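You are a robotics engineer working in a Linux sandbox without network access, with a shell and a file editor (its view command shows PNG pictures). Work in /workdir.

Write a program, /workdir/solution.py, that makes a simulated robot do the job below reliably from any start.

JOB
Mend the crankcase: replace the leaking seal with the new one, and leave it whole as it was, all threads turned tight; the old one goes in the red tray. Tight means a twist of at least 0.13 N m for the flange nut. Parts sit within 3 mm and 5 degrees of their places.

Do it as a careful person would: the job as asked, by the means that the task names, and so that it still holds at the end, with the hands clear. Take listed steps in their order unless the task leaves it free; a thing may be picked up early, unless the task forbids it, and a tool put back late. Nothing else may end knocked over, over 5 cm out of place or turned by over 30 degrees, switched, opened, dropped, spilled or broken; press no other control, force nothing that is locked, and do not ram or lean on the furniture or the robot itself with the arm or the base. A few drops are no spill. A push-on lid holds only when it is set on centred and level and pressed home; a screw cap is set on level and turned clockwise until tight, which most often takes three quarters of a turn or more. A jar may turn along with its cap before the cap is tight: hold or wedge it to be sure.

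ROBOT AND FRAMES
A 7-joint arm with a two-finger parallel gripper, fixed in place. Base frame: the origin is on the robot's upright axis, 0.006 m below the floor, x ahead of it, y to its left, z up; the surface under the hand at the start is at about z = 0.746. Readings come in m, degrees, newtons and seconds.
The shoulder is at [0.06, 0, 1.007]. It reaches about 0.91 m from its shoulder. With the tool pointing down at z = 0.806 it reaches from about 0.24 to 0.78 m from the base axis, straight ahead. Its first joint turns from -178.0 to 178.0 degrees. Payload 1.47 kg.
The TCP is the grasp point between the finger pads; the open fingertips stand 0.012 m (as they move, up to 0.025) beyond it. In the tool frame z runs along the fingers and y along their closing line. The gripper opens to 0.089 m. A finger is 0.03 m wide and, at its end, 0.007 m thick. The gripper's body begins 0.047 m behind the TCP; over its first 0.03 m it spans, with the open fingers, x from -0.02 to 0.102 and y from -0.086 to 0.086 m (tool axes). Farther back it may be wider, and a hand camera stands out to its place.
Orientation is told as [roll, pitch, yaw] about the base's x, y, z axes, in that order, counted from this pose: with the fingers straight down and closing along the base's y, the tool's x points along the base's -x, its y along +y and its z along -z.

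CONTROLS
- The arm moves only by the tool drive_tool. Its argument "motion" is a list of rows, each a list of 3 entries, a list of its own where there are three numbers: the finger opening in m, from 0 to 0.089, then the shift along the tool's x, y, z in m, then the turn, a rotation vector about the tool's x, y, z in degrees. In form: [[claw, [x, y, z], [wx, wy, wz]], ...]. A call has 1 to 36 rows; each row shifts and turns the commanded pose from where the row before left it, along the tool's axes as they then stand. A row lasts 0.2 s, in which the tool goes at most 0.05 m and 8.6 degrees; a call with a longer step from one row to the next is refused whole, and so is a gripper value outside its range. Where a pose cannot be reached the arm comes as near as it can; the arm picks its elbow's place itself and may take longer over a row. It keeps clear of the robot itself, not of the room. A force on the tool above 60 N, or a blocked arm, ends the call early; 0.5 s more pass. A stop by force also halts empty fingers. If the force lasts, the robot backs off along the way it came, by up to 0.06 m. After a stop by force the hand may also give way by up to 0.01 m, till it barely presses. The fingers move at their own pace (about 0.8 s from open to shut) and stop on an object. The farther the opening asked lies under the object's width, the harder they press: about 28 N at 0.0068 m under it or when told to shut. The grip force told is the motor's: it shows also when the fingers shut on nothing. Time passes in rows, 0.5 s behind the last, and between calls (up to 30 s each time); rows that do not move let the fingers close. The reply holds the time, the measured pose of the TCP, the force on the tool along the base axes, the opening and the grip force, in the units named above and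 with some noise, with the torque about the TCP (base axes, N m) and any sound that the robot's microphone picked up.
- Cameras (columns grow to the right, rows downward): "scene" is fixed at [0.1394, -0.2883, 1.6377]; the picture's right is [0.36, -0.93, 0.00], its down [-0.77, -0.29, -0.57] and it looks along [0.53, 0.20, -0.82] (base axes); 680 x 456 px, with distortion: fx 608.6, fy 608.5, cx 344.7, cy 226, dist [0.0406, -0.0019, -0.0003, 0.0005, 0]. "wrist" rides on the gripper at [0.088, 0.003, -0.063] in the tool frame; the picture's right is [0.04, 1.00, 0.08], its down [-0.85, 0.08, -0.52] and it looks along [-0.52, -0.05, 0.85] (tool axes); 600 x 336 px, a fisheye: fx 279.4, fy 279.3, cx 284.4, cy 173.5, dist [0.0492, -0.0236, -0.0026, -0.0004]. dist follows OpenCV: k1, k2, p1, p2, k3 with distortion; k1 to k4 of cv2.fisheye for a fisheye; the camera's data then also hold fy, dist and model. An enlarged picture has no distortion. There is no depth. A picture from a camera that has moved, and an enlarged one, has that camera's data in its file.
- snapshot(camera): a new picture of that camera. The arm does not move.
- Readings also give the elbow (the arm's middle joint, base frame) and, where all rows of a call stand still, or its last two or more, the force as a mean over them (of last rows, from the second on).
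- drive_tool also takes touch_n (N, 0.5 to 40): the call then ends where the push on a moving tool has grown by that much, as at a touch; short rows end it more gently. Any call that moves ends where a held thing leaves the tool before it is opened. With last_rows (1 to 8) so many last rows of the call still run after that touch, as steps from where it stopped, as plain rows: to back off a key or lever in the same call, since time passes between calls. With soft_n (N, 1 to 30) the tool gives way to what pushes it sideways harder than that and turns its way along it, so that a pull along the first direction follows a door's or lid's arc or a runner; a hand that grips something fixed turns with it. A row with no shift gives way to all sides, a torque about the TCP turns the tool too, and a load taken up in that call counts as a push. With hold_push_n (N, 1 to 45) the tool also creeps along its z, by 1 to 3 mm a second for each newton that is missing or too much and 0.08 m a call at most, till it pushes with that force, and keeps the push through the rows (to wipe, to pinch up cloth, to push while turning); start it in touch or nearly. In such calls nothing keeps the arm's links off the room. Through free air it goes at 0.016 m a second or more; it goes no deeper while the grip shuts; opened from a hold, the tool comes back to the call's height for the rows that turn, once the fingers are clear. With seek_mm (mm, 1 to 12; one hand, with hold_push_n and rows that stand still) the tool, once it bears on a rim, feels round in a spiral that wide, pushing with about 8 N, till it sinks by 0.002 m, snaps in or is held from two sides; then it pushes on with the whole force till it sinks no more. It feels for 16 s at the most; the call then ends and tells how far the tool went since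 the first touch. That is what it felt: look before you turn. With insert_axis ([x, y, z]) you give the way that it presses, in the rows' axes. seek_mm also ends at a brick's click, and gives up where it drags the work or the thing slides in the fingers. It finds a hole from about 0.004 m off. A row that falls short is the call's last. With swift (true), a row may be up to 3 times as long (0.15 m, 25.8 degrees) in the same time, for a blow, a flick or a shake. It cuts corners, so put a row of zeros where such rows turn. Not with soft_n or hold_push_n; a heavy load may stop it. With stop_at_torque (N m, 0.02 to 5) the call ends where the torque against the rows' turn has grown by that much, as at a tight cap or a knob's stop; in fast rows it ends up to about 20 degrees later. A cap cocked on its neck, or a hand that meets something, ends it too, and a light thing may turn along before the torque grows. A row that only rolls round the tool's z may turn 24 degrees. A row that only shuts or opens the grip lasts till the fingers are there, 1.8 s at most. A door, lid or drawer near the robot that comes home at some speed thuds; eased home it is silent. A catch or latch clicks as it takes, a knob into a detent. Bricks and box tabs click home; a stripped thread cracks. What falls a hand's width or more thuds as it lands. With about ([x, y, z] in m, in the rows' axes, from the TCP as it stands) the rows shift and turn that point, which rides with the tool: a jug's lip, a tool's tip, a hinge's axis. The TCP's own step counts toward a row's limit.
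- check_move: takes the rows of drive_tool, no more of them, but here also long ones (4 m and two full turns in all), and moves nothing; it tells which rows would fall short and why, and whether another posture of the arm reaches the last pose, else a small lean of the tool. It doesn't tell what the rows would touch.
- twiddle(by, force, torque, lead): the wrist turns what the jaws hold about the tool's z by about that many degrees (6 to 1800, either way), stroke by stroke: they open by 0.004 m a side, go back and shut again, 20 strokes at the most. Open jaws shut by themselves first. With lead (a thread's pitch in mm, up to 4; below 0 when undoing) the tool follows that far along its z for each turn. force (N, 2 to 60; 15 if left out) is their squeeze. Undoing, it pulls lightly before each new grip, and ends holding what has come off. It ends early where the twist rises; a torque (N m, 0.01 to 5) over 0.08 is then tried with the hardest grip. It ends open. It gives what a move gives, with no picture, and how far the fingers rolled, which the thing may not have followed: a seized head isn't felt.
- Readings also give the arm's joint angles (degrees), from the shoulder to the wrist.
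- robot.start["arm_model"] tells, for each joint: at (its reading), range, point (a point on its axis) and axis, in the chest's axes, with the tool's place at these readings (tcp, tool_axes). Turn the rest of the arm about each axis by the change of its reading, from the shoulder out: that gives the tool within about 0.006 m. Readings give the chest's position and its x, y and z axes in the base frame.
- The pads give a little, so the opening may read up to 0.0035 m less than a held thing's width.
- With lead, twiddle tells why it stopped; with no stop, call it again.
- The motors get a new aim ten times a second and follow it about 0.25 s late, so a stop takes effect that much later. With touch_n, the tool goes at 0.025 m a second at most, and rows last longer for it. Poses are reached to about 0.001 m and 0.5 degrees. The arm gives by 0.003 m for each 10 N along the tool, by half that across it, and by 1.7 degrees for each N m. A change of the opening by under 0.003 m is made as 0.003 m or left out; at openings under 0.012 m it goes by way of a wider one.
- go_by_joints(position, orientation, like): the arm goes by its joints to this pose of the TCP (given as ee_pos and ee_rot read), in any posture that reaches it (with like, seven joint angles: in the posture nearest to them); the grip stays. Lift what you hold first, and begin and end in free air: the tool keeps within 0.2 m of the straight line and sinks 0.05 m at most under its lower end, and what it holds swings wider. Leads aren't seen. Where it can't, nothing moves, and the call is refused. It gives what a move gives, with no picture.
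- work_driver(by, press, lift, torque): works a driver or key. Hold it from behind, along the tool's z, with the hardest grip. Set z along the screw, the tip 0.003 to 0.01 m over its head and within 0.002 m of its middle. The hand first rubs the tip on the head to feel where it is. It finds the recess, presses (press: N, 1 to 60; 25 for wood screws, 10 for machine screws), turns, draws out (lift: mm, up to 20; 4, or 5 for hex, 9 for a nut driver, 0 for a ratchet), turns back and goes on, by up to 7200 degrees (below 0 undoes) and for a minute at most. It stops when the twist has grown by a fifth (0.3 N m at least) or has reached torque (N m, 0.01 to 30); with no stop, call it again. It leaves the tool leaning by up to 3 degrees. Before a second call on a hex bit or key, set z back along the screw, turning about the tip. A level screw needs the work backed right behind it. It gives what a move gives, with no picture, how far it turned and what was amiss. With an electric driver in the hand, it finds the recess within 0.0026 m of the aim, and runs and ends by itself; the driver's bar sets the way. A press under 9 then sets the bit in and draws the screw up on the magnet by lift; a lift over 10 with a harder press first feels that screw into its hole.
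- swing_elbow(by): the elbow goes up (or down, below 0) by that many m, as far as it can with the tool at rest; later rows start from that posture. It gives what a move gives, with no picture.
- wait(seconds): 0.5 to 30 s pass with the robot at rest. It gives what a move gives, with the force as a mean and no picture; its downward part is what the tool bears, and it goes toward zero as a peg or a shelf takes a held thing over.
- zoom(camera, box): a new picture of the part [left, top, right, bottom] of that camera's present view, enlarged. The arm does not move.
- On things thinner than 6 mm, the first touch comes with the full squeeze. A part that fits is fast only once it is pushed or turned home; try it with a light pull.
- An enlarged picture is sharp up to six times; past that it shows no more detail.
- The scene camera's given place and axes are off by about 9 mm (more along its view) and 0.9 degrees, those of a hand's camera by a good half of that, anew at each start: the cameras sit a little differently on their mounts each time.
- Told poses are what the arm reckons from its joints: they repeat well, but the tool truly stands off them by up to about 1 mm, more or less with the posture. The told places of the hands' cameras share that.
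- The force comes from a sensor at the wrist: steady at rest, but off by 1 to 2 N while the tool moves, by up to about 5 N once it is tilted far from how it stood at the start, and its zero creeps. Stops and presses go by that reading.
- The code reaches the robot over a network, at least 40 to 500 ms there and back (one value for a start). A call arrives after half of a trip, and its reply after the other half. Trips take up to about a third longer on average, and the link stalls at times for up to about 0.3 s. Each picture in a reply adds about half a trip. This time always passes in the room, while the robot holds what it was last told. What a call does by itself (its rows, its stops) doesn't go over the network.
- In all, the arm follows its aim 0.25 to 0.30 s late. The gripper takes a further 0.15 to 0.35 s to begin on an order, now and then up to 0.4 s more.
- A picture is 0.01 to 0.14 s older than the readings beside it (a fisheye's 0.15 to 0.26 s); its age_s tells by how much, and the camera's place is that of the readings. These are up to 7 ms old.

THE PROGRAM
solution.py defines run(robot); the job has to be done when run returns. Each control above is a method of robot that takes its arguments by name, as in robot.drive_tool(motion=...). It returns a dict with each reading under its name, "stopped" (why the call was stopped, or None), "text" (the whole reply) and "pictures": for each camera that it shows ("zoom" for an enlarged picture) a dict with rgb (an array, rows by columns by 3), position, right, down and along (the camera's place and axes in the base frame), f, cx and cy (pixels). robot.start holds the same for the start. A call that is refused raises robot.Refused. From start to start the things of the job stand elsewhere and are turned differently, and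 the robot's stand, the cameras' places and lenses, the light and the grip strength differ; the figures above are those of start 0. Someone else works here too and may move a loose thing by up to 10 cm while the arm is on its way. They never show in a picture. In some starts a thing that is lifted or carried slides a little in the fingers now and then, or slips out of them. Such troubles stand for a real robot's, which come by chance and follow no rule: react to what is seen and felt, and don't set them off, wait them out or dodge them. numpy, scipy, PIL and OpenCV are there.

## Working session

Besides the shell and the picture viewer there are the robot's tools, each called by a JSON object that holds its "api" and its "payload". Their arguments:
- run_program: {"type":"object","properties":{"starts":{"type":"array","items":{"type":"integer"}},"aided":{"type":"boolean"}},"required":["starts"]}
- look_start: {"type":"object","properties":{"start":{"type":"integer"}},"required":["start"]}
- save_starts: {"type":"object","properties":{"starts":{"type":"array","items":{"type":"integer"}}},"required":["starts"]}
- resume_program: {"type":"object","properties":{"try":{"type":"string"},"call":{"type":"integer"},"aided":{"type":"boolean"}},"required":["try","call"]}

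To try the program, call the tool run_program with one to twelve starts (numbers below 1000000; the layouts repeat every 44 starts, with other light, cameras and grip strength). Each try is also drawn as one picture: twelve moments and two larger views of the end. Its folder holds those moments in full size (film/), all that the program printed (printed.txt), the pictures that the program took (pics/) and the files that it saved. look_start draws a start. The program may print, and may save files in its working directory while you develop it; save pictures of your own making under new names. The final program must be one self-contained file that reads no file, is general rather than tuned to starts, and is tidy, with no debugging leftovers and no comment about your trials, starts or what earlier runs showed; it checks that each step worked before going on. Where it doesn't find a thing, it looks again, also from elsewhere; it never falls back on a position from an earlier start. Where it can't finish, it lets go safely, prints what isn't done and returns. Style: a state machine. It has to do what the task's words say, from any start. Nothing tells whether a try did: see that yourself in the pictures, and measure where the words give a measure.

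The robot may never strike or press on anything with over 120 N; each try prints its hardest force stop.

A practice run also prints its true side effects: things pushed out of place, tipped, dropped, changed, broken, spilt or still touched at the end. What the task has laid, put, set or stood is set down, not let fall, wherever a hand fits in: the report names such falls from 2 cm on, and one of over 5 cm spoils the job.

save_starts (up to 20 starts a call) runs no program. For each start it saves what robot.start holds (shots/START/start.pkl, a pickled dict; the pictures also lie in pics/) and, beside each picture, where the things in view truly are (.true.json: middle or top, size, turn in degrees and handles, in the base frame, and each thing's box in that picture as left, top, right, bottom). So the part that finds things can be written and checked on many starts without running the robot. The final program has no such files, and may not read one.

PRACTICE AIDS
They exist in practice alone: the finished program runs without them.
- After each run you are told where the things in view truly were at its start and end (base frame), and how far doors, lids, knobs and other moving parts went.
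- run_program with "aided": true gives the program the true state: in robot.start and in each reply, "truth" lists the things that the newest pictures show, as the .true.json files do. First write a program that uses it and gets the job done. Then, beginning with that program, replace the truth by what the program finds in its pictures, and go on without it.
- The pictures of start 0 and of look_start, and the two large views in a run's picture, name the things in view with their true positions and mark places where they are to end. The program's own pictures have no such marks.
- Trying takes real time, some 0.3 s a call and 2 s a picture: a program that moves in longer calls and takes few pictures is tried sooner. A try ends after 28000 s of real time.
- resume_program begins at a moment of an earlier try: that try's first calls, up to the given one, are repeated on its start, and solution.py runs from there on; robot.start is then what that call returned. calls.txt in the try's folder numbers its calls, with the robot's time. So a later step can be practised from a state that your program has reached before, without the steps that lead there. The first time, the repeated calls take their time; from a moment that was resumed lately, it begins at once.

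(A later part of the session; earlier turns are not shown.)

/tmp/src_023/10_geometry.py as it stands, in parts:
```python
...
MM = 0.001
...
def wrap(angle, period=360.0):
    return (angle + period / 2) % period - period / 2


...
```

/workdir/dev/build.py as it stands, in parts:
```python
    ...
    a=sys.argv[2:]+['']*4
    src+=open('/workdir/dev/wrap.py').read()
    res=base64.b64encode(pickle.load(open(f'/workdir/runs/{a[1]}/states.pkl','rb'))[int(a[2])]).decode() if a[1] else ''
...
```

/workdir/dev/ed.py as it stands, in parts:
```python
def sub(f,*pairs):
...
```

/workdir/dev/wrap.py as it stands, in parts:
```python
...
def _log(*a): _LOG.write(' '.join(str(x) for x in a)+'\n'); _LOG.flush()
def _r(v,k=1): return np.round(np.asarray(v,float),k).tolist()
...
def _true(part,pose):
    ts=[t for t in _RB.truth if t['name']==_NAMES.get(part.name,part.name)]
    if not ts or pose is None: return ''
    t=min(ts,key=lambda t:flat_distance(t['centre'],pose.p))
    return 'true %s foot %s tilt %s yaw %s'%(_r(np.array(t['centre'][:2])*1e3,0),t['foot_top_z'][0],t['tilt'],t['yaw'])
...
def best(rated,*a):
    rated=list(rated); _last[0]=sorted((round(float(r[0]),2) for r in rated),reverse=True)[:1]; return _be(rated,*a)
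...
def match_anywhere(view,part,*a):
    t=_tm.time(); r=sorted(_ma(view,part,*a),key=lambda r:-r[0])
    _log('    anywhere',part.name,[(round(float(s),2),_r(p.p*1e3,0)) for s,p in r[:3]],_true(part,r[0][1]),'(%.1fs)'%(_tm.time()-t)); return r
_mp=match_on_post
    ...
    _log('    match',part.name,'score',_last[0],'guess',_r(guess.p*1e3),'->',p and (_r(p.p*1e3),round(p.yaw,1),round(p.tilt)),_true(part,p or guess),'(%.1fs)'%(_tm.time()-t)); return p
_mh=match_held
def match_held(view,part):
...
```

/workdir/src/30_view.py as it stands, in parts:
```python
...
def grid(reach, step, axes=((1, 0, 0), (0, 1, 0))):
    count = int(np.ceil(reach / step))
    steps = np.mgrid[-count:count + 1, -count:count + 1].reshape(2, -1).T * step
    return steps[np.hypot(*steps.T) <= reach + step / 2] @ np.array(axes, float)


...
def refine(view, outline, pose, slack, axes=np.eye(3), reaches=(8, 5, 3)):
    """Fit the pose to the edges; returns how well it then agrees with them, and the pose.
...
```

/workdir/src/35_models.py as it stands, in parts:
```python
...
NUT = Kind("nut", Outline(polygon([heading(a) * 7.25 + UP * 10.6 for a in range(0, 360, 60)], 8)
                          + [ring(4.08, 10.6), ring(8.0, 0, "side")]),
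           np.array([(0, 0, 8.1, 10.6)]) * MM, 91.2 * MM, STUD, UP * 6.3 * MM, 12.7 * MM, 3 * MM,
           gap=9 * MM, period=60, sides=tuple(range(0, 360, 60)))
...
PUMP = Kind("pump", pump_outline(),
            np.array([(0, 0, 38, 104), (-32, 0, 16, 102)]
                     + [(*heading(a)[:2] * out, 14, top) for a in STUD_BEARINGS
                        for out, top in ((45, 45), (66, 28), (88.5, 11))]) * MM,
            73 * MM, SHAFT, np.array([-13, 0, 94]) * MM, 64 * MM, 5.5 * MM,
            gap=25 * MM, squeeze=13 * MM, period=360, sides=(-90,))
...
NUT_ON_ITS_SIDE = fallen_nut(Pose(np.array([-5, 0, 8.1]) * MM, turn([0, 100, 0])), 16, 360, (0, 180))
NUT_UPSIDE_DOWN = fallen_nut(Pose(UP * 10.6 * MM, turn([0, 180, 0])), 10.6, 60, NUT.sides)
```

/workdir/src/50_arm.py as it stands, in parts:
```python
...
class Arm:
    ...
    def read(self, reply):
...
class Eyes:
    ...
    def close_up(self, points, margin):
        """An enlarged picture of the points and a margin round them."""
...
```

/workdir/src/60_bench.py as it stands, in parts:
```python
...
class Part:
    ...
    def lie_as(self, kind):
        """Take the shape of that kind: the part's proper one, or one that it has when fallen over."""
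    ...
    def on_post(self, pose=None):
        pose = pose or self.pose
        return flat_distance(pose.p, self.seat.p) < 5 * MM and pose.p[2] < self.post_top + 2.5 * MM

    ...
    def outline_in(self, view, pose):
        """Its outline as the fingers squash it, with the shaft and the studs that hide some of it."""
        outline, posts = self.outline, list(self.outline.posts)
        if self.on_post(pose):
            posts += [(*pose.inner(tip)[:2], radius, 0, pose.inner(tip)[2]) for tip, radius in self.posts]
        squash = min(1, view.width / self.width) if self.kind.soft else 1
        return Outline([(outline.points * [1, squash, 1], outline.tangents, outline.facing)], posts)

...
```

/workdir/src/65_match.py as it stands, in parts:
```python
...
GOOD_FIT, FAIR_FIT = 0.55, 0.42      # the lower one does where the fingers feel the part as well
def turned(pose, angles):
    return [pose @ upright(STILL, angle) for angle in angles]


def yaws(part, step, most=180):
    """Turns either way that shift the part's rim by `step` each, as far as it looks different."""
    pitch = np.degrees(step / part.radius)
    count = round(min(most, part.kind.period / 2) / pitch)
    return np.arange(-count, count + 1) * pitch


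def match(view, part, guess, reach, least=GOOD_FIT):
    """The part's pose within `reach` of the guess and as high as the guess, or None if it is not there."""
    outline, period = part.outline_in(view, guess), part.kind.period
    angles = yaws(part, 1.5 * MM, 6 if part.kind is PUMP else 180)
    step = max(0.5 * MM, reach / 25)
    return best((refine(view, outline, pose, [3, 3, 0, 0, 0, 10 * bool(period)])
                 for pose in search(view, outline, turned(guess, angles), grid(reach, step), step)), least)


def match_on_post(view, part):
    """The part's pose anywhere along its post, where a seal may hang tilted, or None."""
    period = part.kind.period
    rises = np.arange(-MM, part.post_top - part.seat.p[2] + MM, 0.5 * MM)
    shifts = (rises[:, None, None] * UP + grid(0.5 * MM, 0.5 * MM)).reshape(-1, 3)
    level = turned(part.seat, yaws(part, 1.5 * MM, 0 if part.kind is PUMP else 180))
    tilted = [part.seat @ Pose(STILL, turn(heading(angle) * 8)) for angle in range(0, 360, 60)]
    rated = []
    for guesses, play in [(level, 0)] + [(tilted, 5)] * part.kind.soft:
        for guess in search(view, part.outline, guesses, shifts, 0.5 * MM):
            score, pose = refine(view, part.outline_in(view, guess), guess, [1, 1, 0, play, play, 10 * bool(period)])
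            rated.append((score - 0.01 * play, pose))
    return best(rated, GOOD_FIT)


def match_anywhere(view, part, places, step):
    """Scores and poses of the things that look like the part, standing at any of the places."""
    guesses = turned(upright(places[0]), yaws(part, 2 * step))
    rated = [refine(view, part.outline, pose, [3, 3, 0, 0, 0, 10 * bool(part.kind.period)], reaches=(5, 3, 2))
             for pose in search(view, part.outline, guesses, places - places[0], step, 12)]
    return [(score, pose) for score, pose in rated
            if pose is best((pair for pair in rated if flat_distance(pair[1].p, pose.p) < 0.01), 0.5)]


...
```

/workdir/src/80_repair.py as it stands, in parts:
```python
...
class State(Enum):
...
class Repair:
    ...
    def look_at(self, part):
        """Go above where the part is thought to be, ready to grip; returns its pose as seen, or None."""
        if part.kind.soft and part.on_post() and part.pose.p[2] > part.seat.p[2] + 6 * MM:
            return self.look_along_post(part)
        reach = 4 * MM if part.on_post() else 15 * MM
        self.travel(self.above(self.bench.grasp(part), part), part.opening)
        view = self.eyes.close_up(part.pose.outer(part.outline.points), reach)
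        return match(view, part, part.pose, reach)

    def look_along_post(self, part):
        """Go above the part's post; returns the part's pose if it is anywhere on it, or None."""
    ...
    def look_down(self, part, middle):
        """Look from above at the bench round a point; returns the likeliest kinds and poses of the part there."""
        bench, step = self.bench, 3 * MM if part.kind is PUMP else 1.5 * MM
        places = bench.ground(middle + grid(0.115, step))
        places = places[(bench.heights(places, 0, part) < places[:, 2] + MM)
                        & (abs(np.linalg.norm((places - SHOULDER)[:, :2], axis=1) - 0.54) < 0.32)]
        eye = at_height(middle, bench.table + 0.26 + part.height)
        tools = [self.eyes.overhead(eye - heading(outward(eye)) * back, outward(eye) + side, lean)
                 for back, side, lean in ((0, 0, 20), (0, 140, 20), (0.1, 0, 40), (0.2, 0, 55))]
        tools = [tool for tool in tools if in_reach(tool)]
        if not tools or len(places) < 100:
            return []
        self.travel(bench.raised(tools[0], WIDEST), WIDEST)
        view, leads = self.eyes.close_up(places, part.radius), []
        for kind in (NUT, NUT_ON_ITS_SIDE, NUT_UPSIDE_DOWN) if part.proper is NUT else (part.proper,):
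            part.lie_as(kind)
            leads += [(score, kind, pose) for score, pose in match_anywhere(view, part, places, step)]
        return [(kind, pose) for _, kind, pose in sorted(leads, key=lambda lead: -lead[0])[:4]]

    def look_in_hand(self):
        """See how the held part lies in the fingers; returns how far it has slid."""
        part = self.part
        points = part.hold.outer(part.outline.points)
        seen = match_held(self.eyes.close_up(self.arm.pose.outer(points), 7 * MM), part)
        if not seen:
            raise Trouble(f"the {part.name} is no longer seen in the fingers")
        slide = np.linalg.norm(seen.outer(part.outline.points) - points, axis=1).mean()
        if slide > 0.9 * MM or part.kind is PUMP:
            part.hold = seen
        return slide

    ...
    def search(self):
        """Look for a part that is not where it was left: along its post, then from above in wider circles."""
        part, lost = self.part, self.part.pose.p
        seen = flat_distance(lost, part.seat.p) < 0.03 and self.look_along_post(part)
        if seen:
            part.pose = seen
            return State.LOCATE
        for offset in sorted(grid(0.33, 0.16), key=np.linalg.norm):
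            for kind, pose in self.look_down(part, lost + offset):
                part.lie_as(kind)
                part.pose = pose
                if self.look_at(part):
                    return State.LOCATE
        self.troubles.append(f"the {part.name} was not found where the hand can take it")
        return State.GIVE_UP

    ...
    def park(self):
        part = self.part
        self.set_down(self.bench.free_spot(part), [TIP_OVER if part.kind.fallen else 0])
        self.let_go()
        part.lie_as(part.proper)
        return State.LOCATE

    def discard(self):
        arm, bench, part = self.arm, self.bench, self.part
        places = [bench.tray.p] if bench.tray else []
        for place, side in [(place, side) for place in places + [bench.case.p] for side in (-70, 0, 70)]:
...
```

View /workdir/view/m.png

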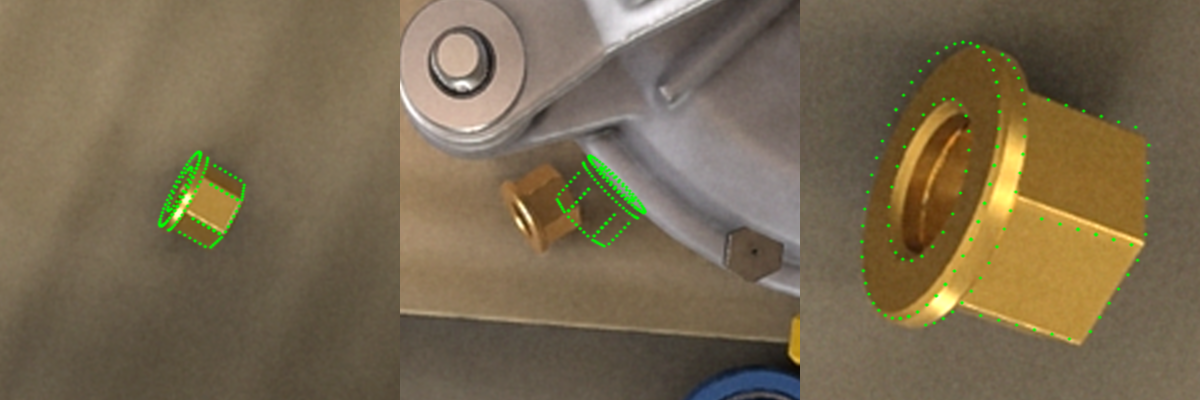

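```bash
cd /workdir && cat dev/ed.py && python3 - <<'E'
import sys; sys.path.insert(0,'dev')
from ed import sub
sub('65_match.py',
('def match(view, part, guess','def match_on_post'),
'''def rated_matches(view, part, guess, reach):
    """Scores and poses of the part within `reach` of the guess and as high as the guess."""
    outline, period = part.outline_in(view, guess), part.kind.period
    angles = yaws(part, 1.5 * MM, 6 if part.kind is PUMP else 180)
    step = max(0.5 * MM, reach / 25)
    return [refine(view, outline, pose, [3, 3, 0, 0, 0, 10 * bool(period)])
            for pose in search(view, outline, turned(guess, angles), grid(reach, step), step)]


def match(view, part, guess, reach, least=GOOD_FIT):
    """The part's pose near the guess, or None if it is not there."""
    return best(rated_matches(view, part, guess, reach), least)


def match_lying(view, part, reach):
    """The pose of a loose part near its last one, or None; it takes the shape in which it is seen to lie."""
    rated = []
    for kind in (NUT, NUT_ON_ITS_SIDE, NUT_UPSIDE_DOWN) if part.proper is NUT else (part.proper,):
        part.lie_as(kind)
        rated += [(score, (kind, pose)) for score, pose in rated_matches(view, part, part.pose, reach)]
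    kind, pose = best(rated, GOOD_FIT) or (part.proper, None)
    part.lie_as(kind)
    return pose


''',
'pose.p) < 0.01), 0.5)]','pose.p) < 0.01), 0.45)]')
E
grep -n "def sub" -A14 dev/ed.py | head -5; sed -n 1,50p src/65_match.py
```

```text
def sub(f,*pairs):
    p='/workdir/src/'+f; s=open(p).read()
    for a,b in zip(pairs[::2],pairs[1::2]):
        if isinstance(a,tuple):
            i=s.index(a[0]); j=s.index(a[1],i+1) if a[1] else len(s); s=s[:i]+b+s[j:]
        else:
            assert s.count(a)==1,(f,s.count(a),a); s=s.replace(a,b)
    open(p,'w').write(s)
1:def sub(f,*pairs):
2-    p='/workdir/src/'+f; s=open(p).read()
3-    for a,b in zip(pairs[::2],pairs[1::2]):
4-        if isinstance(a,tuple):
5-            i=s.index(a[0]); j=s.index(a[1],i+1) if a[1] else len(s); s=s[:i]+b+s[j:]
# ---------------------------------------------------------------- recognising a part from close by

GOOD_FIT, FAIR_FIT = 0.55, 0.42      # the lower one does where the fingers feel the part as well


def turned(pose, angles):
    return [pose @ upright(STILL, angle) for angle in angles]


def yaws(part, step, most=180):
    """Turns either way that shift the part's rim by `step` each, as far as it looks different."""
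    pitch = np.degrees(step / part.radius)
    count = round(min(most, part.kind.period / 2) / pitch)
    return np.arange(-count, count + 1) * pitch


def rated_matches(view, part, guess, reach):
    """Scores and poses of the part within `reach` of the guess and as high as the guess."""
    outline, period = part.outline_in(view, guess), part.kind.period
    angles = yaws(part, 1.5 * MM, 6 if part.kind is PUMP else 180)
    step = max(0.5 * MM, reach / 25)
    return [refine(view, outline, pose, [3, 3, 0, 0, 0, 10 * bool(period)])
            for pose in search(view, outline, turned(guess, angles), grid(reach, step), step)]


def match(view, part, guess, reach, least=GOOD_FIT):
    """The part's pose near the guess, or None if it is not there."""
    return best(rated_matches(view, part, guess, reach), least)


def match_lying(view, part, reach):
    """The pose of a loose part near its last one, or None; it takes the shape in which it is seen to lie."""
    rated = []
    for kind in (NUT, NUT_ON_ITS_SIDE, NUT_UPSIDE_DOWN) if part.proper is NUT else (part.proper,):
        part.lie_as(kind)
        rated += [(score, (kind, pose)) for score, pose in rated_matches(view, part, part.pose, reach)]
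    kind, pose = best(rated, GOOD_FIT) or (part.proper, None)
    part.lie_as(kind)
    return pose


def match_on_post(view, part):
    """The part's pose anywhere along its post, where a seal may hang tilted, or None."""
    period = part.kind.period
    rises = np.arange(-MM, part.post_top - part.seat.p[2] + MM, 0.5 * MM)
    shifts = (rises[:, None, None] * UP + grid(0.5 * MM, 0.5 * MM)).reshape(-1, 3)
    level = turned(part.seat, yaws(part, 1.5 * MM, 0 if part.kind is PUMP else 180))
    tilted = [part.seat @ Pose(STILL, turn(heading(angle) * 8)) for angle in range(0, 360, 60)]
    rated = []
    for guesses, play in [(level, 0)] + [(tilted, 5)] * part.kind.soft:
```

```bash
cd /workdir && python3 - <<'E'
import sys; sys.path.insert(0,'dev')
from ed import sub
sub('80_repair.py',
'''        return match(view, part, part.pose, reach)

''','''        return match(view, part, part.pose, reach) if part.on_post() else match_lying(view, part, reach)

''',
'returns the likeliest kinds and poses of the part there','returns the likeliest poses of the part there',
('        view, leads = self.eyes.close_up(places','    def look_in_hand'),
'''        leads = match_anywhere(self.eyes.close_up(places, part.radius), part, places, step)
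        return [pose for _, pose in sorted(leads, key=lambda lead: -lead[0])[:4]]

''',
('        for offset in sorted(grid(0.33','        self.troubles.append(f"the {part.name} was not found'),
'''        part.lie_as(part.proper)
        for offset in sorted(grid(0.33, 0.16), key=np.linalg.norm):
            for part.pose in self.look_down(part, lost + offset):
                if self.look_at(part):
                    return State.LOCATE
''')
sub('80_repair.py','''            for part.pose in self.look_down(part, lost + offset):
''','''            for pose in self.look_down(part, lost + offset):
                part.pose = pose
''')
s=open('dev/wrap.py').read()
s=s.replace("_true(part,r[0][1]),","_true(part,r[0][1] if r else part.pose),")
s=s.replace("_mh=match_held",'''_ml=match_lying
def match_lying(view,part,reach):
    t=_tm.time(); guess=part.pose; p=_ml(view,part,reach)
    _log('    match',part.name,'score',_last[0],'guess',_r(guess.p*1e3),'->',p and (_r(p.p*1e3),round(p.yaw,1),round(p.tilt)),'' if part.kind is part.proper else 'SIDE' if part.kind is NUT_ON_ITS_SIDE else 'DOWN',_true(part,p or guess),'(%.1fs)'%(_tm.time()-t)); return p
_mh=match_held''')
open('dev/wrap.py','w').write(s)
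E
cat dev/inject_skip.py; cat dev/sum.py; python3 dev/build.py dev "len(job.troubles)>3"
```

```text
_search=Repair.search
def search(s,_search=_search):
    part=s.part; t=_where(s,part)
    if t is None or t['tilt']<15 and t['centre'][2]>0.7:
        try: return _search(s)
        except Trouble: _log('SEARCH FAILED')
        t=_where(s,part)
    if t:
        part.pose=upright(at_height(t['centre'],t['foot_top_z'][0]))
        c=np.array(t['centre'])
        if c[2]>0.7:
            for side,h in((0,0.26),(0,0.15),(90,0.15)):
                tool=s.eyes.overhead(c+UP*h,outward(c)+side) if h>0.2 else Pose(c+UP*0.06,hand_axes(outward(c)+side))
                if in_reach(tool) and s.bench.clearance(tool.outer(hand_points(WIDEST)),0.005,part)>0.003:
                    s.travel(tool,WIDEST); s.eyes.close_up(c+grid(0.115 if h>0.2 else 0.03,0.01),0.01)
                    _log('LYING',_RB.n,part.name,t)
    _log('SKIPPED',part.name)
    s.plan=[st for st in s.plan if st[0] is not part]
    return State.NEXT_STEP
Repair.search=search
"""sum.py 022 : one block per start: troubles, low scores, slides, tighten torques, calibration errors"""
import sys,glob,re
for run in sorted(glob.glob(f'/workdir/runs/{sys.argv[1]}*')):
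    L=open(run+'/log.txt').read().split('\n'); n=0; out=[]; low={}; tq=[]; st=''; tab=''; states=0
    for l in L:
        if m:=re.match(r'  #(\d+)',l): n=int(m.group(1))
        if l.startswith('STATE'):
            st=l.split(' call')[0][6:]; states+=1
            if st.startswith('SCREW'): tq.append(0)
            if st.startswith('SEARCH'): out.append(f'#{n} {st}')
        if st.startswith('SCREW') and (m:=re.search(r' T (\S+) ',l)): tq[-1]=max(tq[-1],float(m.group(1)))
        if l.startswith('TROUBLE'): out.append(f'#{n} [{st}] {l[8:110]}')
        if 'Traceback' in l: out.append('TRACEBACK')
        if (m:=re.search(r'HEARD (.*)',l)) and m.group(1).strip() not in('pop','snap'): out.append(f'#{n} heard {m.group(1)}')
        if m:=re.match(r'    (match|held) (.*) score \[(.*?)\]',l):
            s=float(m.group(3)); k=m.group(1)[0]+':'+m.group(2).split()[-1]
            if s<low.get(k,(0.68,))[0]: low[k]=(s,n)
            if m.group(1)=='held' and (d:=re.search(r'd \((\[.*?\]), (\[.*?\])',l)) and max(map(abs,eval(d.group(1))))>(2 if st=='PARK nut PARK' else 0.8): out.append(f'#{n} slid {st} {d.group(1)} {d.group(2)}')
        if l.startswith('  mount'): mount=l
    sn=''.join(w[0] for w in re.findall(r'HEARD (pop|snap)','\n'.join(L)))
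    print(run.split('/')[-1],f'calls {n} states {states} end [{st}] T {tq} {sn} low',' '.join(f'{k}={s}@{c}' for k,(s,c) in low.items()))
    for o in out[:int(sys.argv[2]) if len(sys.argv)>2 else 8]: print('     ',o)
```

{"api": "run_program", "payload": {"starts": [74,82,92,93,94,95,97,99,100,101,102,103], "aided": true}}

```text
start 74: the program ran to its end; ended at 1675 s after 592 calls; force stops 0; side effects: none; picture: runs/029_start74/film.png
truly, at the start (base frame, m): splash shield middle [0.661, 0.071, 0.819], turned -76.0 degrees; three-legged pump middle [0.682, 0.077, 0.863], turned -76.0 degrees; steel spacer middle [0.744, 0.092, 0.827], turned -76.0 degrees; steel spacer middle [0.602, 0.133, 0.827], turned -76.0 degrees; steel spacer middle [0.637, -0.011, 0.827], turned -76.0 degrees; new seal middle [0.822, 0.191, 0.749], turned 30.0 degrees; flange nut middle [0.744, 0.092, 0.836], turned -76.0 degrees; flange nut middle [0.602, 0.133, 0.836], turned -76.0 degrees; flange nut middle [0.637, -0.011, 0.836], turned -76.0 degrees; red tray top [0.659, 0.351, 0.747], turned -86.0 degrees; peg board middle [0.506, 0.307, 0.75], turned -119.0 degrees
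truly, at the end (base frame, m): splash shield middle [0.66, 0.071, 0.819], turned -77.0 degrees; three-legged pump middle [0.682, 0.076, 0.863], turned -77.0 degrees; steel spacer middle [0.744, 0.092, 0.827], turned -76.0 degrees; steel spacer middle [0.602, 0.132, 0.827], turned -79.0 degrees; steel spacer middle [0.637, -0.011, 0.827], turned -74.0 degrees; flange nut middle [0.744, 0.092, 0.836], turned -73.0 degrees; flange nut middle [0.602, 0.133, 0.836], turned -70.0 degrees; flange nut middle [0.637, -0.011, 0.836], turned -76.0 degrees; leaking seal middle [0.66, 0.352, 0.753], turned -75.0 degrees; red tray top [0.659, 0.352, 0.747], turned -86.0 degrees; peg board middle [0.506, 0.307, 0.75], turned -119.0 degrees
trouble 252 LIFT the part slipped out of the fingers
trouble 256 PARK the new seal is no longer seen in the fingers
Done: the new seal is in, the crankcase is whole and tight, the old seal is in the tray.

start 82: the program ran to its end; ended at 1566 s after 551 calls; force stops 0; side effects: none; picture: runs/029_start82/film.png
truly, at the start (base frame, m): splash shield middle [0.525, -0.241, 0.829], turned -103.0 degrees; three-legged pump middle [0.547, -0.246, 0.876], turned -103.0 degrees; steel spacer middle [0.612, -0.261, 0.838], turned -103.0 degrees; steel spacer middle [0.498, -0.156, 0.838], turned -103.0 degrees; steel spacer middle [0.465, -0.307, 0.838], turned -103.0 degrees; new seal middle [0.676, -0.228, 0.756], turned -129.0 degrees; flange nut middle [0.612, -0.261, 0.847], turned -103.0 degrees; flange nut middle [0.498, -0.156, 0.847], turned -103.0 degrees; flange nut middle [0.465, -0.307, 0.847], turned -103.0 degrees; red tray top [0.654, 0.007, 0.753], turned -96.0 degrees
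truly, at the end (base frame, m): splash shield middle [0.526, -0.241, 0.829], turned -103.0 degrees; three-legged pump middle [0.547, -0.247, 0.876], turned -103.0 degrees; steel spacer middle [0.613, -0.261, 0.838], turned -102.0 degrees; steel spacer middle [0.498, -0.156, 0.838], turned 3.0 degrees; steel spacer middle [0.465, -0.308, 0.838], turned -102.0 degrees; flange nut middle [0.612, -0.261, 0.847], turned -80.0 degrees; flange nut middle [0.498, -0.156, 0.847], turned -72.0 degrees; flange nut middle [0.465, -0.307, 0.847], turned -86.0 degrees; leaking seal middle [0.653, 0.007, 0.76], turned -120.0 degrees; red tray top [0.655, 0.007, 0.753], turned -96.0 degrees; peg board middle [0.502, 0.023, 0.757], turned -95.0 degrees; red tray middle [0.655, 0.007, 0.76], turned -96.0 degrees
trouble 240 FIT the part slipped out of the fingers
Done: the new seal is in, the crankcase is whole and tight, the old seal is in the tray.

start 92: the program ran to its end; ended at 1843 s after 574 calls; force stops 0; side effects: none; picture: runs/029_start92/film.png
truly, at the start (base frame, m): splash shield middle [0.56, -0.141, 0.816], turned -97.0 degrees; three-legged pump middle [0.582, -0.144, 0.862], turned -97.0 degrees; steel spacer middle [0.649, -0.152, 0.824], turned -97.0 degrees; steel spacer middle [0.524, -0.058, 0.824], turned -97.0 degrees; steel spacer middle [0.505, -0.213, 0.824], turned -97.0 degrees; new seal middle [0.671, -0.281, 0.742], turned 103.0 degrees; flange nut middle [0.649, -0.152, 0.833], turned -97.0 degrees; flange nut middle [0.524, -0.058, 0.833], turned -97.0 degrees; flange nut middle [0.505, -0.213, 0.833], turned -97.0 degrees; red tray top [0.67, 0.107, 0.739], turned -97.0 degrees
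truly, at the end (base frame, m): splash shield middle [0.559, -0.141, 0.816], turned -97.0 degrees; three-legged pump middle [0.582, -0.144, 0.862], turned -97.0 degrees; steel spacer middle [0.649, -0.153, 0.824], turned -97.0 degrees; steel spacer middle [0.525, -0.058, 0.824], turned -101.0 degrees; steel spacer middle [0.506, -0.214, 0.824], turned -95.0 degrees; flange nut middle [0.649, -0.152, 0.833], turned -82.0 degrees; flange nut middle [0.524, -0.058, 0.833], turned -75.0 degrees; flange nut middle [0.505, -0.213, 0.833], turned -84.0 degrees; leaking seal middle [0.671, 0.107, 0.746], turned -120.0 degrees; red tray top [0.67, 0.107, 0.739], turned -97.0 degrees; peg board middle [0.507, 0.144, 0.742], turned -92.0 degrees
trouble 418 SCREW the fingers slipped round the nut before it was tight
Done: the new seal is in, the crankcase is whole and tight, the old seal is in the tray.

start 93: the program ran to its end; ended at 1704 s after 565 calls; force stops 0; side effects: none; picture: runs/029_start93/film.png
truly, at the start (base frame, m): splash shield middle [0.649, -0.03, 0.817], turned -87.0 degrees; three-legged pump middle [0.671, -0.029, 0.862], turned -87.0 degrees; steel spacer middle [0.736, -0.025, 0.825], turned -87.0 degrees; steel spacer middle [0.601, 0.043, 0.825], turned -87.0 degrees; steel spacer middle [0.61, -0.108, 0.825], turned -87.0 degrees; new seal middle [0.509, 0.104, 0.745], turned -59.0 degrees; flange nut middle [0.736, -0.025, 0.834], turned -87.0 degrees; flange nut middle [0.601, 0.043, 0.834], turned -87.0 degrees; flange nut middle [0.61, -0.108, 0.834], turned -87.0 degrees; red tray top [0.705, 0.269, 0.742], turned -62.0 degrees
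truly, at the end (base frame, m): splash shield middle [0.65, -0.029, 0.817], turned -83.0 degrees; three-legged pump middle [0.671, -0.029, 0.862], turned -87.0 degrees; steel spacer middle [0.737, -0.025, 0.825], turned -87.0 degrees; steel spacer middle [0.601, 0.043, 0.825], turned -87.0 degrees; steel spacer middle [0.61, -0.108, 0.825], turned -152.0 degrees; flange nut middle [0.736, -0.025, 0.834], turned -48.0 degrees; flange nut middle [0.601, 0.043, 0.834], turned -42.0 degrees; flange nut middle [0.61, -0.108, 0.834], turned -47.0 degrees; leaking seal middle [0.705, 0.269, 0.749], turned -69.0 degrees; red tray top [0.706, 0.269, 0.742], turned -62.0 degrees; peg board middle [0.594, 0.179, 0.746], turned -84.0 degrees
trouble 225 LIFT the part slipped out of the fingers
trouble 319 FIT the part slipped out of the fingers
Done: the new seal is in, the crankcase is whole and tight, the old seal is in the tray.

start 94: the program ran to its end; ended at 1787 s after 566 calls; force stops 0; side effects: none; picture: runs/029_start94/film.png
truly, at the start (base frame, m): splash shield middle [0.621, -0.136, 0.807], turned -85.0 degrees; three-legged pump middle [0.642, -0.134, 0.851], turned -85.0 degrees; steel spacer middle [0.572, -0.066, 0.815], turned -85.0 degrees; steel spacer middle [0.585, -0.213, 0.815], turned -85.0 degrees; new seal middle [0.513, -0.273, 0.737], turned 126.0 degrees; flange nut middle [0.706, -0.128, 0.823], turned -85.0 degrees; flange nut middle [0.572, -0.066, 0.823], turned -85.0 degrees; flange nut middle [0.585, -0.213, 0.823], turned -85.0 degrees; red tray top [0.671, 0.065, 0.734], turned -87.0 degrees
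truly, at the end (base frame, m): splash shield middle [0.621, -0.135, 0.807], turned -85.0 degrees; three-legged pump middle [0.643, -0.134, 0.851], turned -85.0 degrees; steel spacer middle [0.705, -0.128, 0.815], turned -85.0 degrees; steel spacer middle [0.572, -0.065, 0.815], turned -87.0 degrees; steel spacer middle [0.585, -0.213, 0.815], turned -86.0 degrees; flange nut middle [0.706, -0.128, 0.823], turned -168.0 degrees; flange nut middle [0.572, -0.066, 0.823], turned -48.0 degrees; flange nut middle [0.585, -0.213, 0.823], turned -49.0 degrees; leaking seal middle [0.67, 0.066, 0.741], turned -105.0 degrees; red tray top [0.671, 0.065, 0.734], turned -87.0 degrees; peg board middle [0.509, 0.09, 0.737], turned -61.0 degrees; red tray middle [0.671, 0.065, 0.741], turned -87.0 degrees
trouble 490 FIT the part slipped out of the fingers
Done: the new seal is in, the crankcase is whole and tight, the old seal is in the tray.

start 95: the program ran to its end; ended at 1765 s after 569 calls; force stops 0; side effects: none; picture: runs/029_start95/film.png
truly, at the start (base frame, m): splash shield middle [0.458, -0.435, 0.823], turned -125.0 degrees; three-legged pump middle [0.477, -0.448, 0.869], turned -125.0 degrees; steel spacer middle [0.531, -0.486, 0.831], turned -125.0 degrees; steel spacer middle [0.466, -0.346, 0.831], turned -125.0 degrees; steel spacer middle [0.377, -0.472, 0.831], turned -125.0 degrees; new seal middle [0.291, -0.581, 0.75], turned 91.0 degrees; flange nut middle [0.531, -0.486, 0.84], turned -125.0 degrees; flange nut middle [0.466, -0.346, 0.84], turned -125.0 degrees; flange nut middle [0.377, -0.472, 0.84], turned -125.0 degrees; red tray top [0.678, -0.26, 0.747], turned -127.0 degrees
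truly, at the end (base frame, m): splash shield middle [0.459, -0.434, 0.823], turned -125.0 degrees; three-legged pump middle [0.477, -0.448, 0.869], turned -125.0 degrees; steel spacer middle [0.532, -0.486, 0.831], turned -125.0 degrees; steel spacer middle [0.467, -0.345, 0.831], turned -127.0 degrees; steel spacer middle [0.377, -0.473, 0.831], turned -121.0 degrees; flange nut middle [0.531, -0.486, 0.84], turned -51.0 degrees; flange nut middle [0.466, -0.346, 0.84], turned -48.0 degrees; flange nut middle [0.377, -0.472, 0.84], turned -172.0 degrees; leaking seal middle [0.678, -0.258, 0.754], turned -150.0 degrees; red tray top [0.678, -0.26, 0.747], turned -127.0 degrees; peg board middle [0.531, -0.184, 0.75], turned -144.0 degrees
trouble 251 GRIP the part slipped out of the fingers
Done: the new seal is in, the crankcase is whole and tight, the old seal is in the tray.

start 97: the program ran to its end; ended at 1693 s after 569 calls; force stops 0; side effects: none; picture: runs/029_start97/film.png
truly, at the start (base frame, m): splash shield middle [0.579, -0.063, 0.813], turned -88.0 degrees; three-legged pump middle [0.601, -0.063, 0.858], turned -88.0 degrees; steel spacer middle [0.666, -0.061, 0.821], turned -88.0 degrees; steel spacer middle [0.533, 0.011, 0.821], turned -88.0 degrees; steel spacer middle [0.538, -0.14, 0.821], turned -88.0 degrees; new seal middle [0.708, -0.193, 0.741], turned 139.0 degrees; flange nut middle [0.666, -0.061, 0.83], turned -88.0 degrees; flange nut middle [0.533, 0.011, 0.83], turned -88.0 degrees; flange nut middle [0.538, -0.14, 0.83], turned -88.0 degrees; red tray top [0.636, 0.219, 0.739], turned -90.0 degrees
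truly, at the end (base frame, m): splash shield middle [0.58, -0.063, 0.813], turned -82.0 degrees; three-legged pump middle [0.601, -0.062, 0.858], turned -88.0 degrees; steel spacer middle [0.666, -0.061, 0.821], turned -89.0 degrees; steel spacer middle [0.534, 0.011, 0.821], turned -93.0 degrees; steel spacer middle [0.538, -0.14, 0.821], turned -87.0 degrees; flange nut middle [0.666, -0.061, 0.83], turned 32.0 degrees; flange nut middle [0.533, 0.011, 0.83], turned -32.0 degrees; flange nut middle [0.538, -0.14, 0.83], turned -28.0 degrees; leaking seal middle [0.635, 0.221, 0.745], turned -105.0 degrees; red tray top [0.637, 0.219, 0.739], turned -90.0 degrees; peg board middle [0.492, 0.161, 0.742], turned -78.0 degrees
trouble 73 PARK the part slipped out of the fingers
Done: the new seal is in, the crankcase is whole and tight, the old seal is in the tray.

start 99: the program ran to its end; ended at 1652 s after 533 calls; force stops 0; side effects: none; picture: runs/029_start99/film.png
truly, at the start (base frame, m): splash shield middle [0.587, 0.102, 0.826], turned -76.0 degrees; three-legged pump middle [0.608, 0.108, 0.871], turned -76.0 degrees; steel spacer middle [0.671, 0.124, 0.834], turned -76.0 degrees; steel spacer middle [0.526, 0.165, 0.834], turned -76.0 degrees; steel spacer middle [0.563, 0.019, 0.834], turned -76.0 degrees; new seal middle [0.68, -0.041, 0.755], turned -173.0 degrees; flange nut middle [0.671, 0.124, 0.843], turned -76.0 degrees; flange nut middle [0.526, 0.165, 0.843], turned -76.0 degrees; flange nut middle [0.563, 0.019, 0.843], turned -76.0 degrees; red tray top [0.803, 0.137, 0.752], turned -5.0 degrees
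truly, at the end (base frame, m): splash shield middle [0.588, 0.102, 0.826], turned -76.0 degrees; three-legged pump middle [0.608, 0.108, 0.871], turned -76.0 degrees; steel spacer middle [0.671, 0.125, 0.834], turned -85.0 degrees; steel spacer middle [0.527, 0.166, 0.834], turned -80.0 degrees; steel spacer middle [0.564, 0.019, 0.834], turned -73.0 degrees; flange nut middle [0.671, 0.124, 0.843], turned -64.0 degrees; flange nut middle [0.526, 0.165, 0.843], turned -59.0 degrees; flange nut middle [0.563, 0.019, 0.843], turned -62.0 degrees; leaking seal middle [0.806, 0.139, 0.759], turned -119.0 degrees; red tray top [0.803, 0.137, 0.752], turned -5.0 degrees; peg board middle [0.445, 0.294, 0.755], turned -69.0 degrees
Done: the new seal is in, the crankcase is whole and tight, the old seal is in the tray.

start 100: the program ran to its end; ended at 1863 s after 548 calls; force stops 0; side effects: none; picture: runs/029_start100/film.png
truly, at the start (base frame, m): splash shield middle [0.542, -0.175, 0.809], turned -96.0 degrees; three-legged pump middle [0.564, -0.177, 0.854], turned -96.0 degrees; steel spacer middle [0.629, -0.184, 0.817], turned -96.0 degrees; steel spacer middle [0.507, -0.096, 0.817], turned -96.0 degrees; steel spacer middle [0.491, -0.245, 0.817], turned -96.0 degrees; new seal middle [0.651, -0.344, 0.738], turned -98.0 degrees; flange nut middle [0.629, -0.184, 0.826], turned -96.0 degrees; flange nut middle [0.507, -0.096, 0.826], turned -96.0 degrees; flange nut middle [0.491, -0.245, 0.826], turned -96.0 degrees; red tray top [0.646, 0.02, 0.735], turned -100.0 degrees
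truly, at the end (base frame, m): splash shield middle [0.542, -0.176, 0.809], turned -96.0 degrees; three-legged pump middle [0.564, -0.178, 0.854], turned -96.0 degrees; steel spacer middle [0.628, -0.184, 0.817], turned -134.0 degrees; steel spacer middle [0.507, -0.095, 0.817], turned -102.0 degrees; steel spacer middle [0.492, -0.246, 0.817], turned -91.0 degrees; flange nut middle [0.629, -0.184, 0.826], turned -47.0 degrees; flange nut middle [0.507, -0.096, 0.826], turned -47.0 degrees; flange nut middle [0.491, -0.245, 0.826], turned -46.0 degrees; leaking seal middle [0.647, 0.021, 0.742], turned -105.0 degrees; red tray top [0.647, 0.02, 0.735], turned -100.0 degrees; peg board middle [0.486, 0.043, 0.739], turned -103.0 degrees; red tray middle [0.647, 0.02, 0.742], turned -100.0 degrees
trouble 155 PARK the part slipped out of the fingers
trouble 252 FIT the part slipped out of the fingers
Done: the new seal is in, the crankcase is whole and tight, the old seal is in the tray.

start 101: the program ran to its end; ended at 1852 s after 596 calls; force stops 0; side effects: none; picture: runs/029_start101/film.png
truly, at the start (base frame, m): splash shield middle [0.462, -0.389, 0.823], turned -122.0 degrees; three-legged pump middle [0.481, -0.401, 0.871], turned -122.0 degrees; steel spacer middle [0.54, -0.437, 0.832], turned -122.0 degrees; steel spacer middle [0.464, -0.297, 0.832], turned -122.0 degrees; steel spacer middle [0.381, -0.432, 0.832], turned -122.0 degrees; new seal middle [0.404, -0.633, 0.748], turned 100.0 degrees; flange nut middle [0.54, -0.437, 0.841], turned -122.0 degrees; flange nut middle [0.464, -0.297, 0.841], turned -122.0 degrees; flange nut middle [0.381, -0.432, 0.841], turned -122.0 degrees; red tray top [0.634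, -0.234, 0.745], turned -111.0 degrees
truly, at the end (base frame, m): splash shield middle [0.461, -0.388, 0.823], turned -147.0 degrees; three-legged pump middle [0.482, -0.401, 0.871], turned -122.0 degrees; steel spacer middle [0.54, -0.438, 0.832], turned -122.0 degrees; steel spacer middle [0.465, -0.297, 0.832], turned -123.0 degrees; steel spacer middle [0.381, -0.432, 0.832], turned -122.0 degrees; flange nut middle [0.54, -0.437, 0.841], turned -46.0 degrees; flange nut middle [0.464, -0.297, 0.841], turned -43.0 degrees; flange nut middle [0.381, -0.432, 0.841], turned -48.0 degrees; leaking seal middle [0.634, -0.232, 0.752], turned -120.0 degrees; red tray top [0.635, -0.234, 0.745], turned -111.0 degrees; peg board middle [0.53, -0.148, 0.749], turned -108.0 degrees; red tray middle [0.635, -0.234, 0.753], turned -111.0 degrees
Done: the new seal is in, the crankcase is whole and tight, the old seal is in the tray.

start 102: the program ran to its end; ended at 1863 s after 583 calls; force stops 0; side effects: none; picture: runs/029_start102/film.png
truly, at the start (base frame, m): splash shield middle [0.664, -0.118, 0.825], turned -87.0 degrees; three-legged pump middle [0.685, -0.117, 0.869], turned -87.0 degrees; steel spacer middle [0.748, -0.114, 0.833], turned -87.0 degrees; steel spacer middle [0.617, -0.047, 0.833], turned -87.0 degrees; steel spacer middle [0.625, -0.194, 0.833], turned -87.0 degrees; new seal middle [0.765, -0.316, 0.756], turned 22.0 degrees; flange nut middle [0.748, -0.114, 0.842], turned -87.0 degrees; flange nut middle [0.617, -0.047, 0.842], turned -87.0 degrees; flange nut middle [0.625, -0.194, 0.842], turned -87.0 degrees; red tray top [0.733, 0.115, 0.753], turned -84.0 degrees; peg board middle [0.537, 0.154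, 0.756], turned -133.0 degrees
truly, at the end (base frame, m): splash shield middle [0.664, -0.118, 0.825], turned -92.0 degrees; three-legged pump middle [0.685, -0.117, 0.869], turned -87.0 degrees; steel spacer middle [0.749, -0.113, 0.833], turned -78.0 degrees; steel spacer middle [0.617, -0.046, 0.833], turned -89.0 degrees; steel spacer middle [0.626, -0.194, 0.833], turned -86.0 degrees; flange nut middle [0.748, -0.114, 0.842], turned 0.0 degrees; flange nut middle [0.617, -0.047, 0.842], turned -60.0 degrees; flange nut middle [0.625, -0.194, 0.842], turned -64.0 degrees; leaking seal middle [0.733, 0.116, 0.76], turned -105.0 degrees; red tray top [0.733, 0.115, 0.753], turned -84.0 degrees; peg board middle [0.537, 0.154, 0.756], turned -133.0 degrees
trouble 270 GRIP the part slipped out of the fingers
Done: the new seal is in, the crankcase is whole and tight, the old seal is in the tray.

start 103: the program ran to its end; ended at 1828 s after 618 calls; force stops 0; side effects: none; picture: runs/029_start103/film.png
truly, at the start (base frame, m): splash shield middle [0.587, -0.172, 0.818], turned -101.0 degrees; three-legged pump middle [0.608, -0.176, 0.862], turned -101.0 degrees; steel spacer middle [0.67, -0.188, 0.826], turned -101.0 degrees; steel spacer middle [0.559, -0.091, 0.826], turned -101.0 degrees; steel spacer middle [0.531, -0.236, 0.826], turned -101.0 degrees; new seal middle [0.476, 0.028, 0.749], turned 62.0 degrees; flange nut middle [0.67, -0.188, 0.835], turned -101.0 degrees; flange nut middle [0.559, -0.091, 0.835], turned -101.0 degrees; flange nut middle [0.531, -0.236, 0.835], turned -101.0 degrees; red tray top [0.741, 0.019, 0.747], turned -96.0 degrees
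truly, at the end (base frame, m): splash shield middle [0.587, -0.172, 0.818], turned -102.0 degrees; three-legged pump middle [0.608, -0.176, 0.862], turned -101.0 degrees; steel spacer middle [0.67, -0.188, 0.826], turned -118.0 degrees; steel spacer middle [0.559, -0.091, 0.826], turned 108.0 degrees; steel spacer middle [0.531, -0.236, 0.826], turned -96.0 degrees; flange nut middle [0.67, -0.188, 0.835], turned 92.0 degrees; flange nut middle [0.559, -0.091, 0.835], turned -29.0 degrees; flange nut middle [0.531, -0.236, 0.835], turned -35.0 degrees; leaking seal middle [0.74, 0.021, 0.753], turned -120.0 degrees; red tray top [0.741, 0.019, 0.747], turned -96.0 degrees; peg board middle [0.561, 0.087, 0.749], turned -85.0 degrees
trouble 81 PARK the part slipped out of the fingers
trouble 207 LIFT the part slipped out of the fingers
trouble 341 FIT the part slipped out of the fingers
Done: the new seal is in, the crankcase is whole and tight, the old seal is in the tray.
```

```bash
cd /workdir && python3 dev/sum.py 029 10
```

```text
029_start100 calls 548 states 128 end [WITHDRAW nut FIT] T [0.15, 0.19, 0.19] ps low 
      #155 [PARK spacer PARK] the part slipped out of the fingers
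      #157 SEARCH spacer PARK
      #252 [FIT new seal FIT] the part slipped out of the fingers
029_start101 calls 596 states 130 end [WITHDRAW nut FIT] T [0.23, 0.2, 0.23] ps low m:spacer=0.64@175 h:spacer=0.58@348 m:shield=0.02@286
      #286 SEARCH splash shield FIT
029_start102 calls 583 states 131 end [WITHDRAW nut FIT] T [0.22, 0.2, 0.21] ps low m:spacer=0.65@183 h:spacer=0.67@353
      #270 [GRIP new seal FIT] the part slipped out of the fingers
      #305 slid FIT splash shield FIT [0.0, -0.06, -1.02] [-0.3, -0.3, 0.0]
029_start103 calls 618 states 137 end [WITHDRAW nut FIT] T [0.17, 0.19, 0.19] ps low m:spacer=0.66@161 h:spacer=0.62@356
      #81 [PARK nut PARK] the part slipped out of the fingers
      #83 SEARCH nut PARK
      #207 [LIFT pump PARK] the part slipped out of the fingers
      #209 SEARCH pump PARK
      #341 [FIT spacer FIT] the part slipped out of the fingers
      #343 SEARCH spacer FIT
029_start74 calls 592 states 136 end [WITHDRAW nut FIT] T [0.23, 0.18, 0.18] ps low m:spacer=0.66@177 h:spacer=0.67@180 h:seal=0.37@256
      #252 [LIFT new seal FIT] the part slipped out of the fingers
      #254 slid PARK new seal FIT [-0.7, -0.41, 14.65] [-1.8, 10.4, -0.1]
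      #256 [PARK new seal FIT] the new seal is no longer seen in the fingers
      #258 SEARCH new seal FIT
029_start82 calls 551 states 132 end [WITHDRAW nut FIT] T [0.29, 0.24, 0.23] ps low m:spacer=0.03@323 m:shield=0.64@197 m:seal=0.6@249 h:spacer=0.67@336
      #240 [FIT new seal FIT] the part slipped out of the fingers
      #323 SEARCH spacer FIT
029_start92 calls 574 states 127 end [WITHDRAW nut FIT] T [0.18, 0.23, 0.24, 0.21] ps low h:spacer=0.66@331
      #298 slid FIT pump FIT [0.48, 0.17, -1.68] [-0.2, 0.7, -0.1]
      #418 [SCREW nut FIT] the fingers slipped round the nut before it was tight
029_start93 calls 565 states 136 end [WITHDRAW nut FIT] T [0.2, 0.2, 0.2] ps low m:spacer=0.67@167 h:spacer=0.57@352
      #225 [LIFT leaking seal DISCARD] the part slipped out of the fingers
      #227 SEARCH leaking seal DISCARD
      #319 heard thud
      #319 [FIT spacer FIT] the part slipped out of the fingers
      #321 SEARCH spacer FIT
029_start94 calls 566 states 130 end [WITHDRAW nut FIT] T [0.18, 0.17, 0.19] ps low m:spacer=0.63@150 h:spacer=0.66@173 m:shield=0.64@213 m:seal=0.59@227
      #490 [FIT nut FIT] the part slipped out of the fingers
      #492 SEARCH nut FIT
029_start95 calls 569 states 130 end [WITHDRAW nut FIT] T [0.23, 0.23, 0.23] ps low h:spacer=0.67@319 m:nut=0.1@367
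      #251 [GRIP new seal FIT] the part slipped out of the fingers
      #367 SEARCH nut FIT
029_start97 calls 569 states 126 end [WITHDRAW nut FIT] T [0.2, 0.21, 0.21] ps low m:spacer=0.6@183 m:seal=0.61@225 h:spacer=0.6@319
      #73 [PARK nut PARK] the part slipped out of the fingers
      #75 SEARCH nut PARK
      #272 slid FIT splash shield FIT [-0.0, -0.0, -0.84] [0.1, -0.6, -0.0]
029_start99 calls 533 states 124 end [WITHDRAW nut FIT] T [0.21, 0.23, 0.2] ps low 
      #274 slid FIT pump FIT [0.4, 0.11, -0.87] [-0.1, 0.5, -0.0]
```

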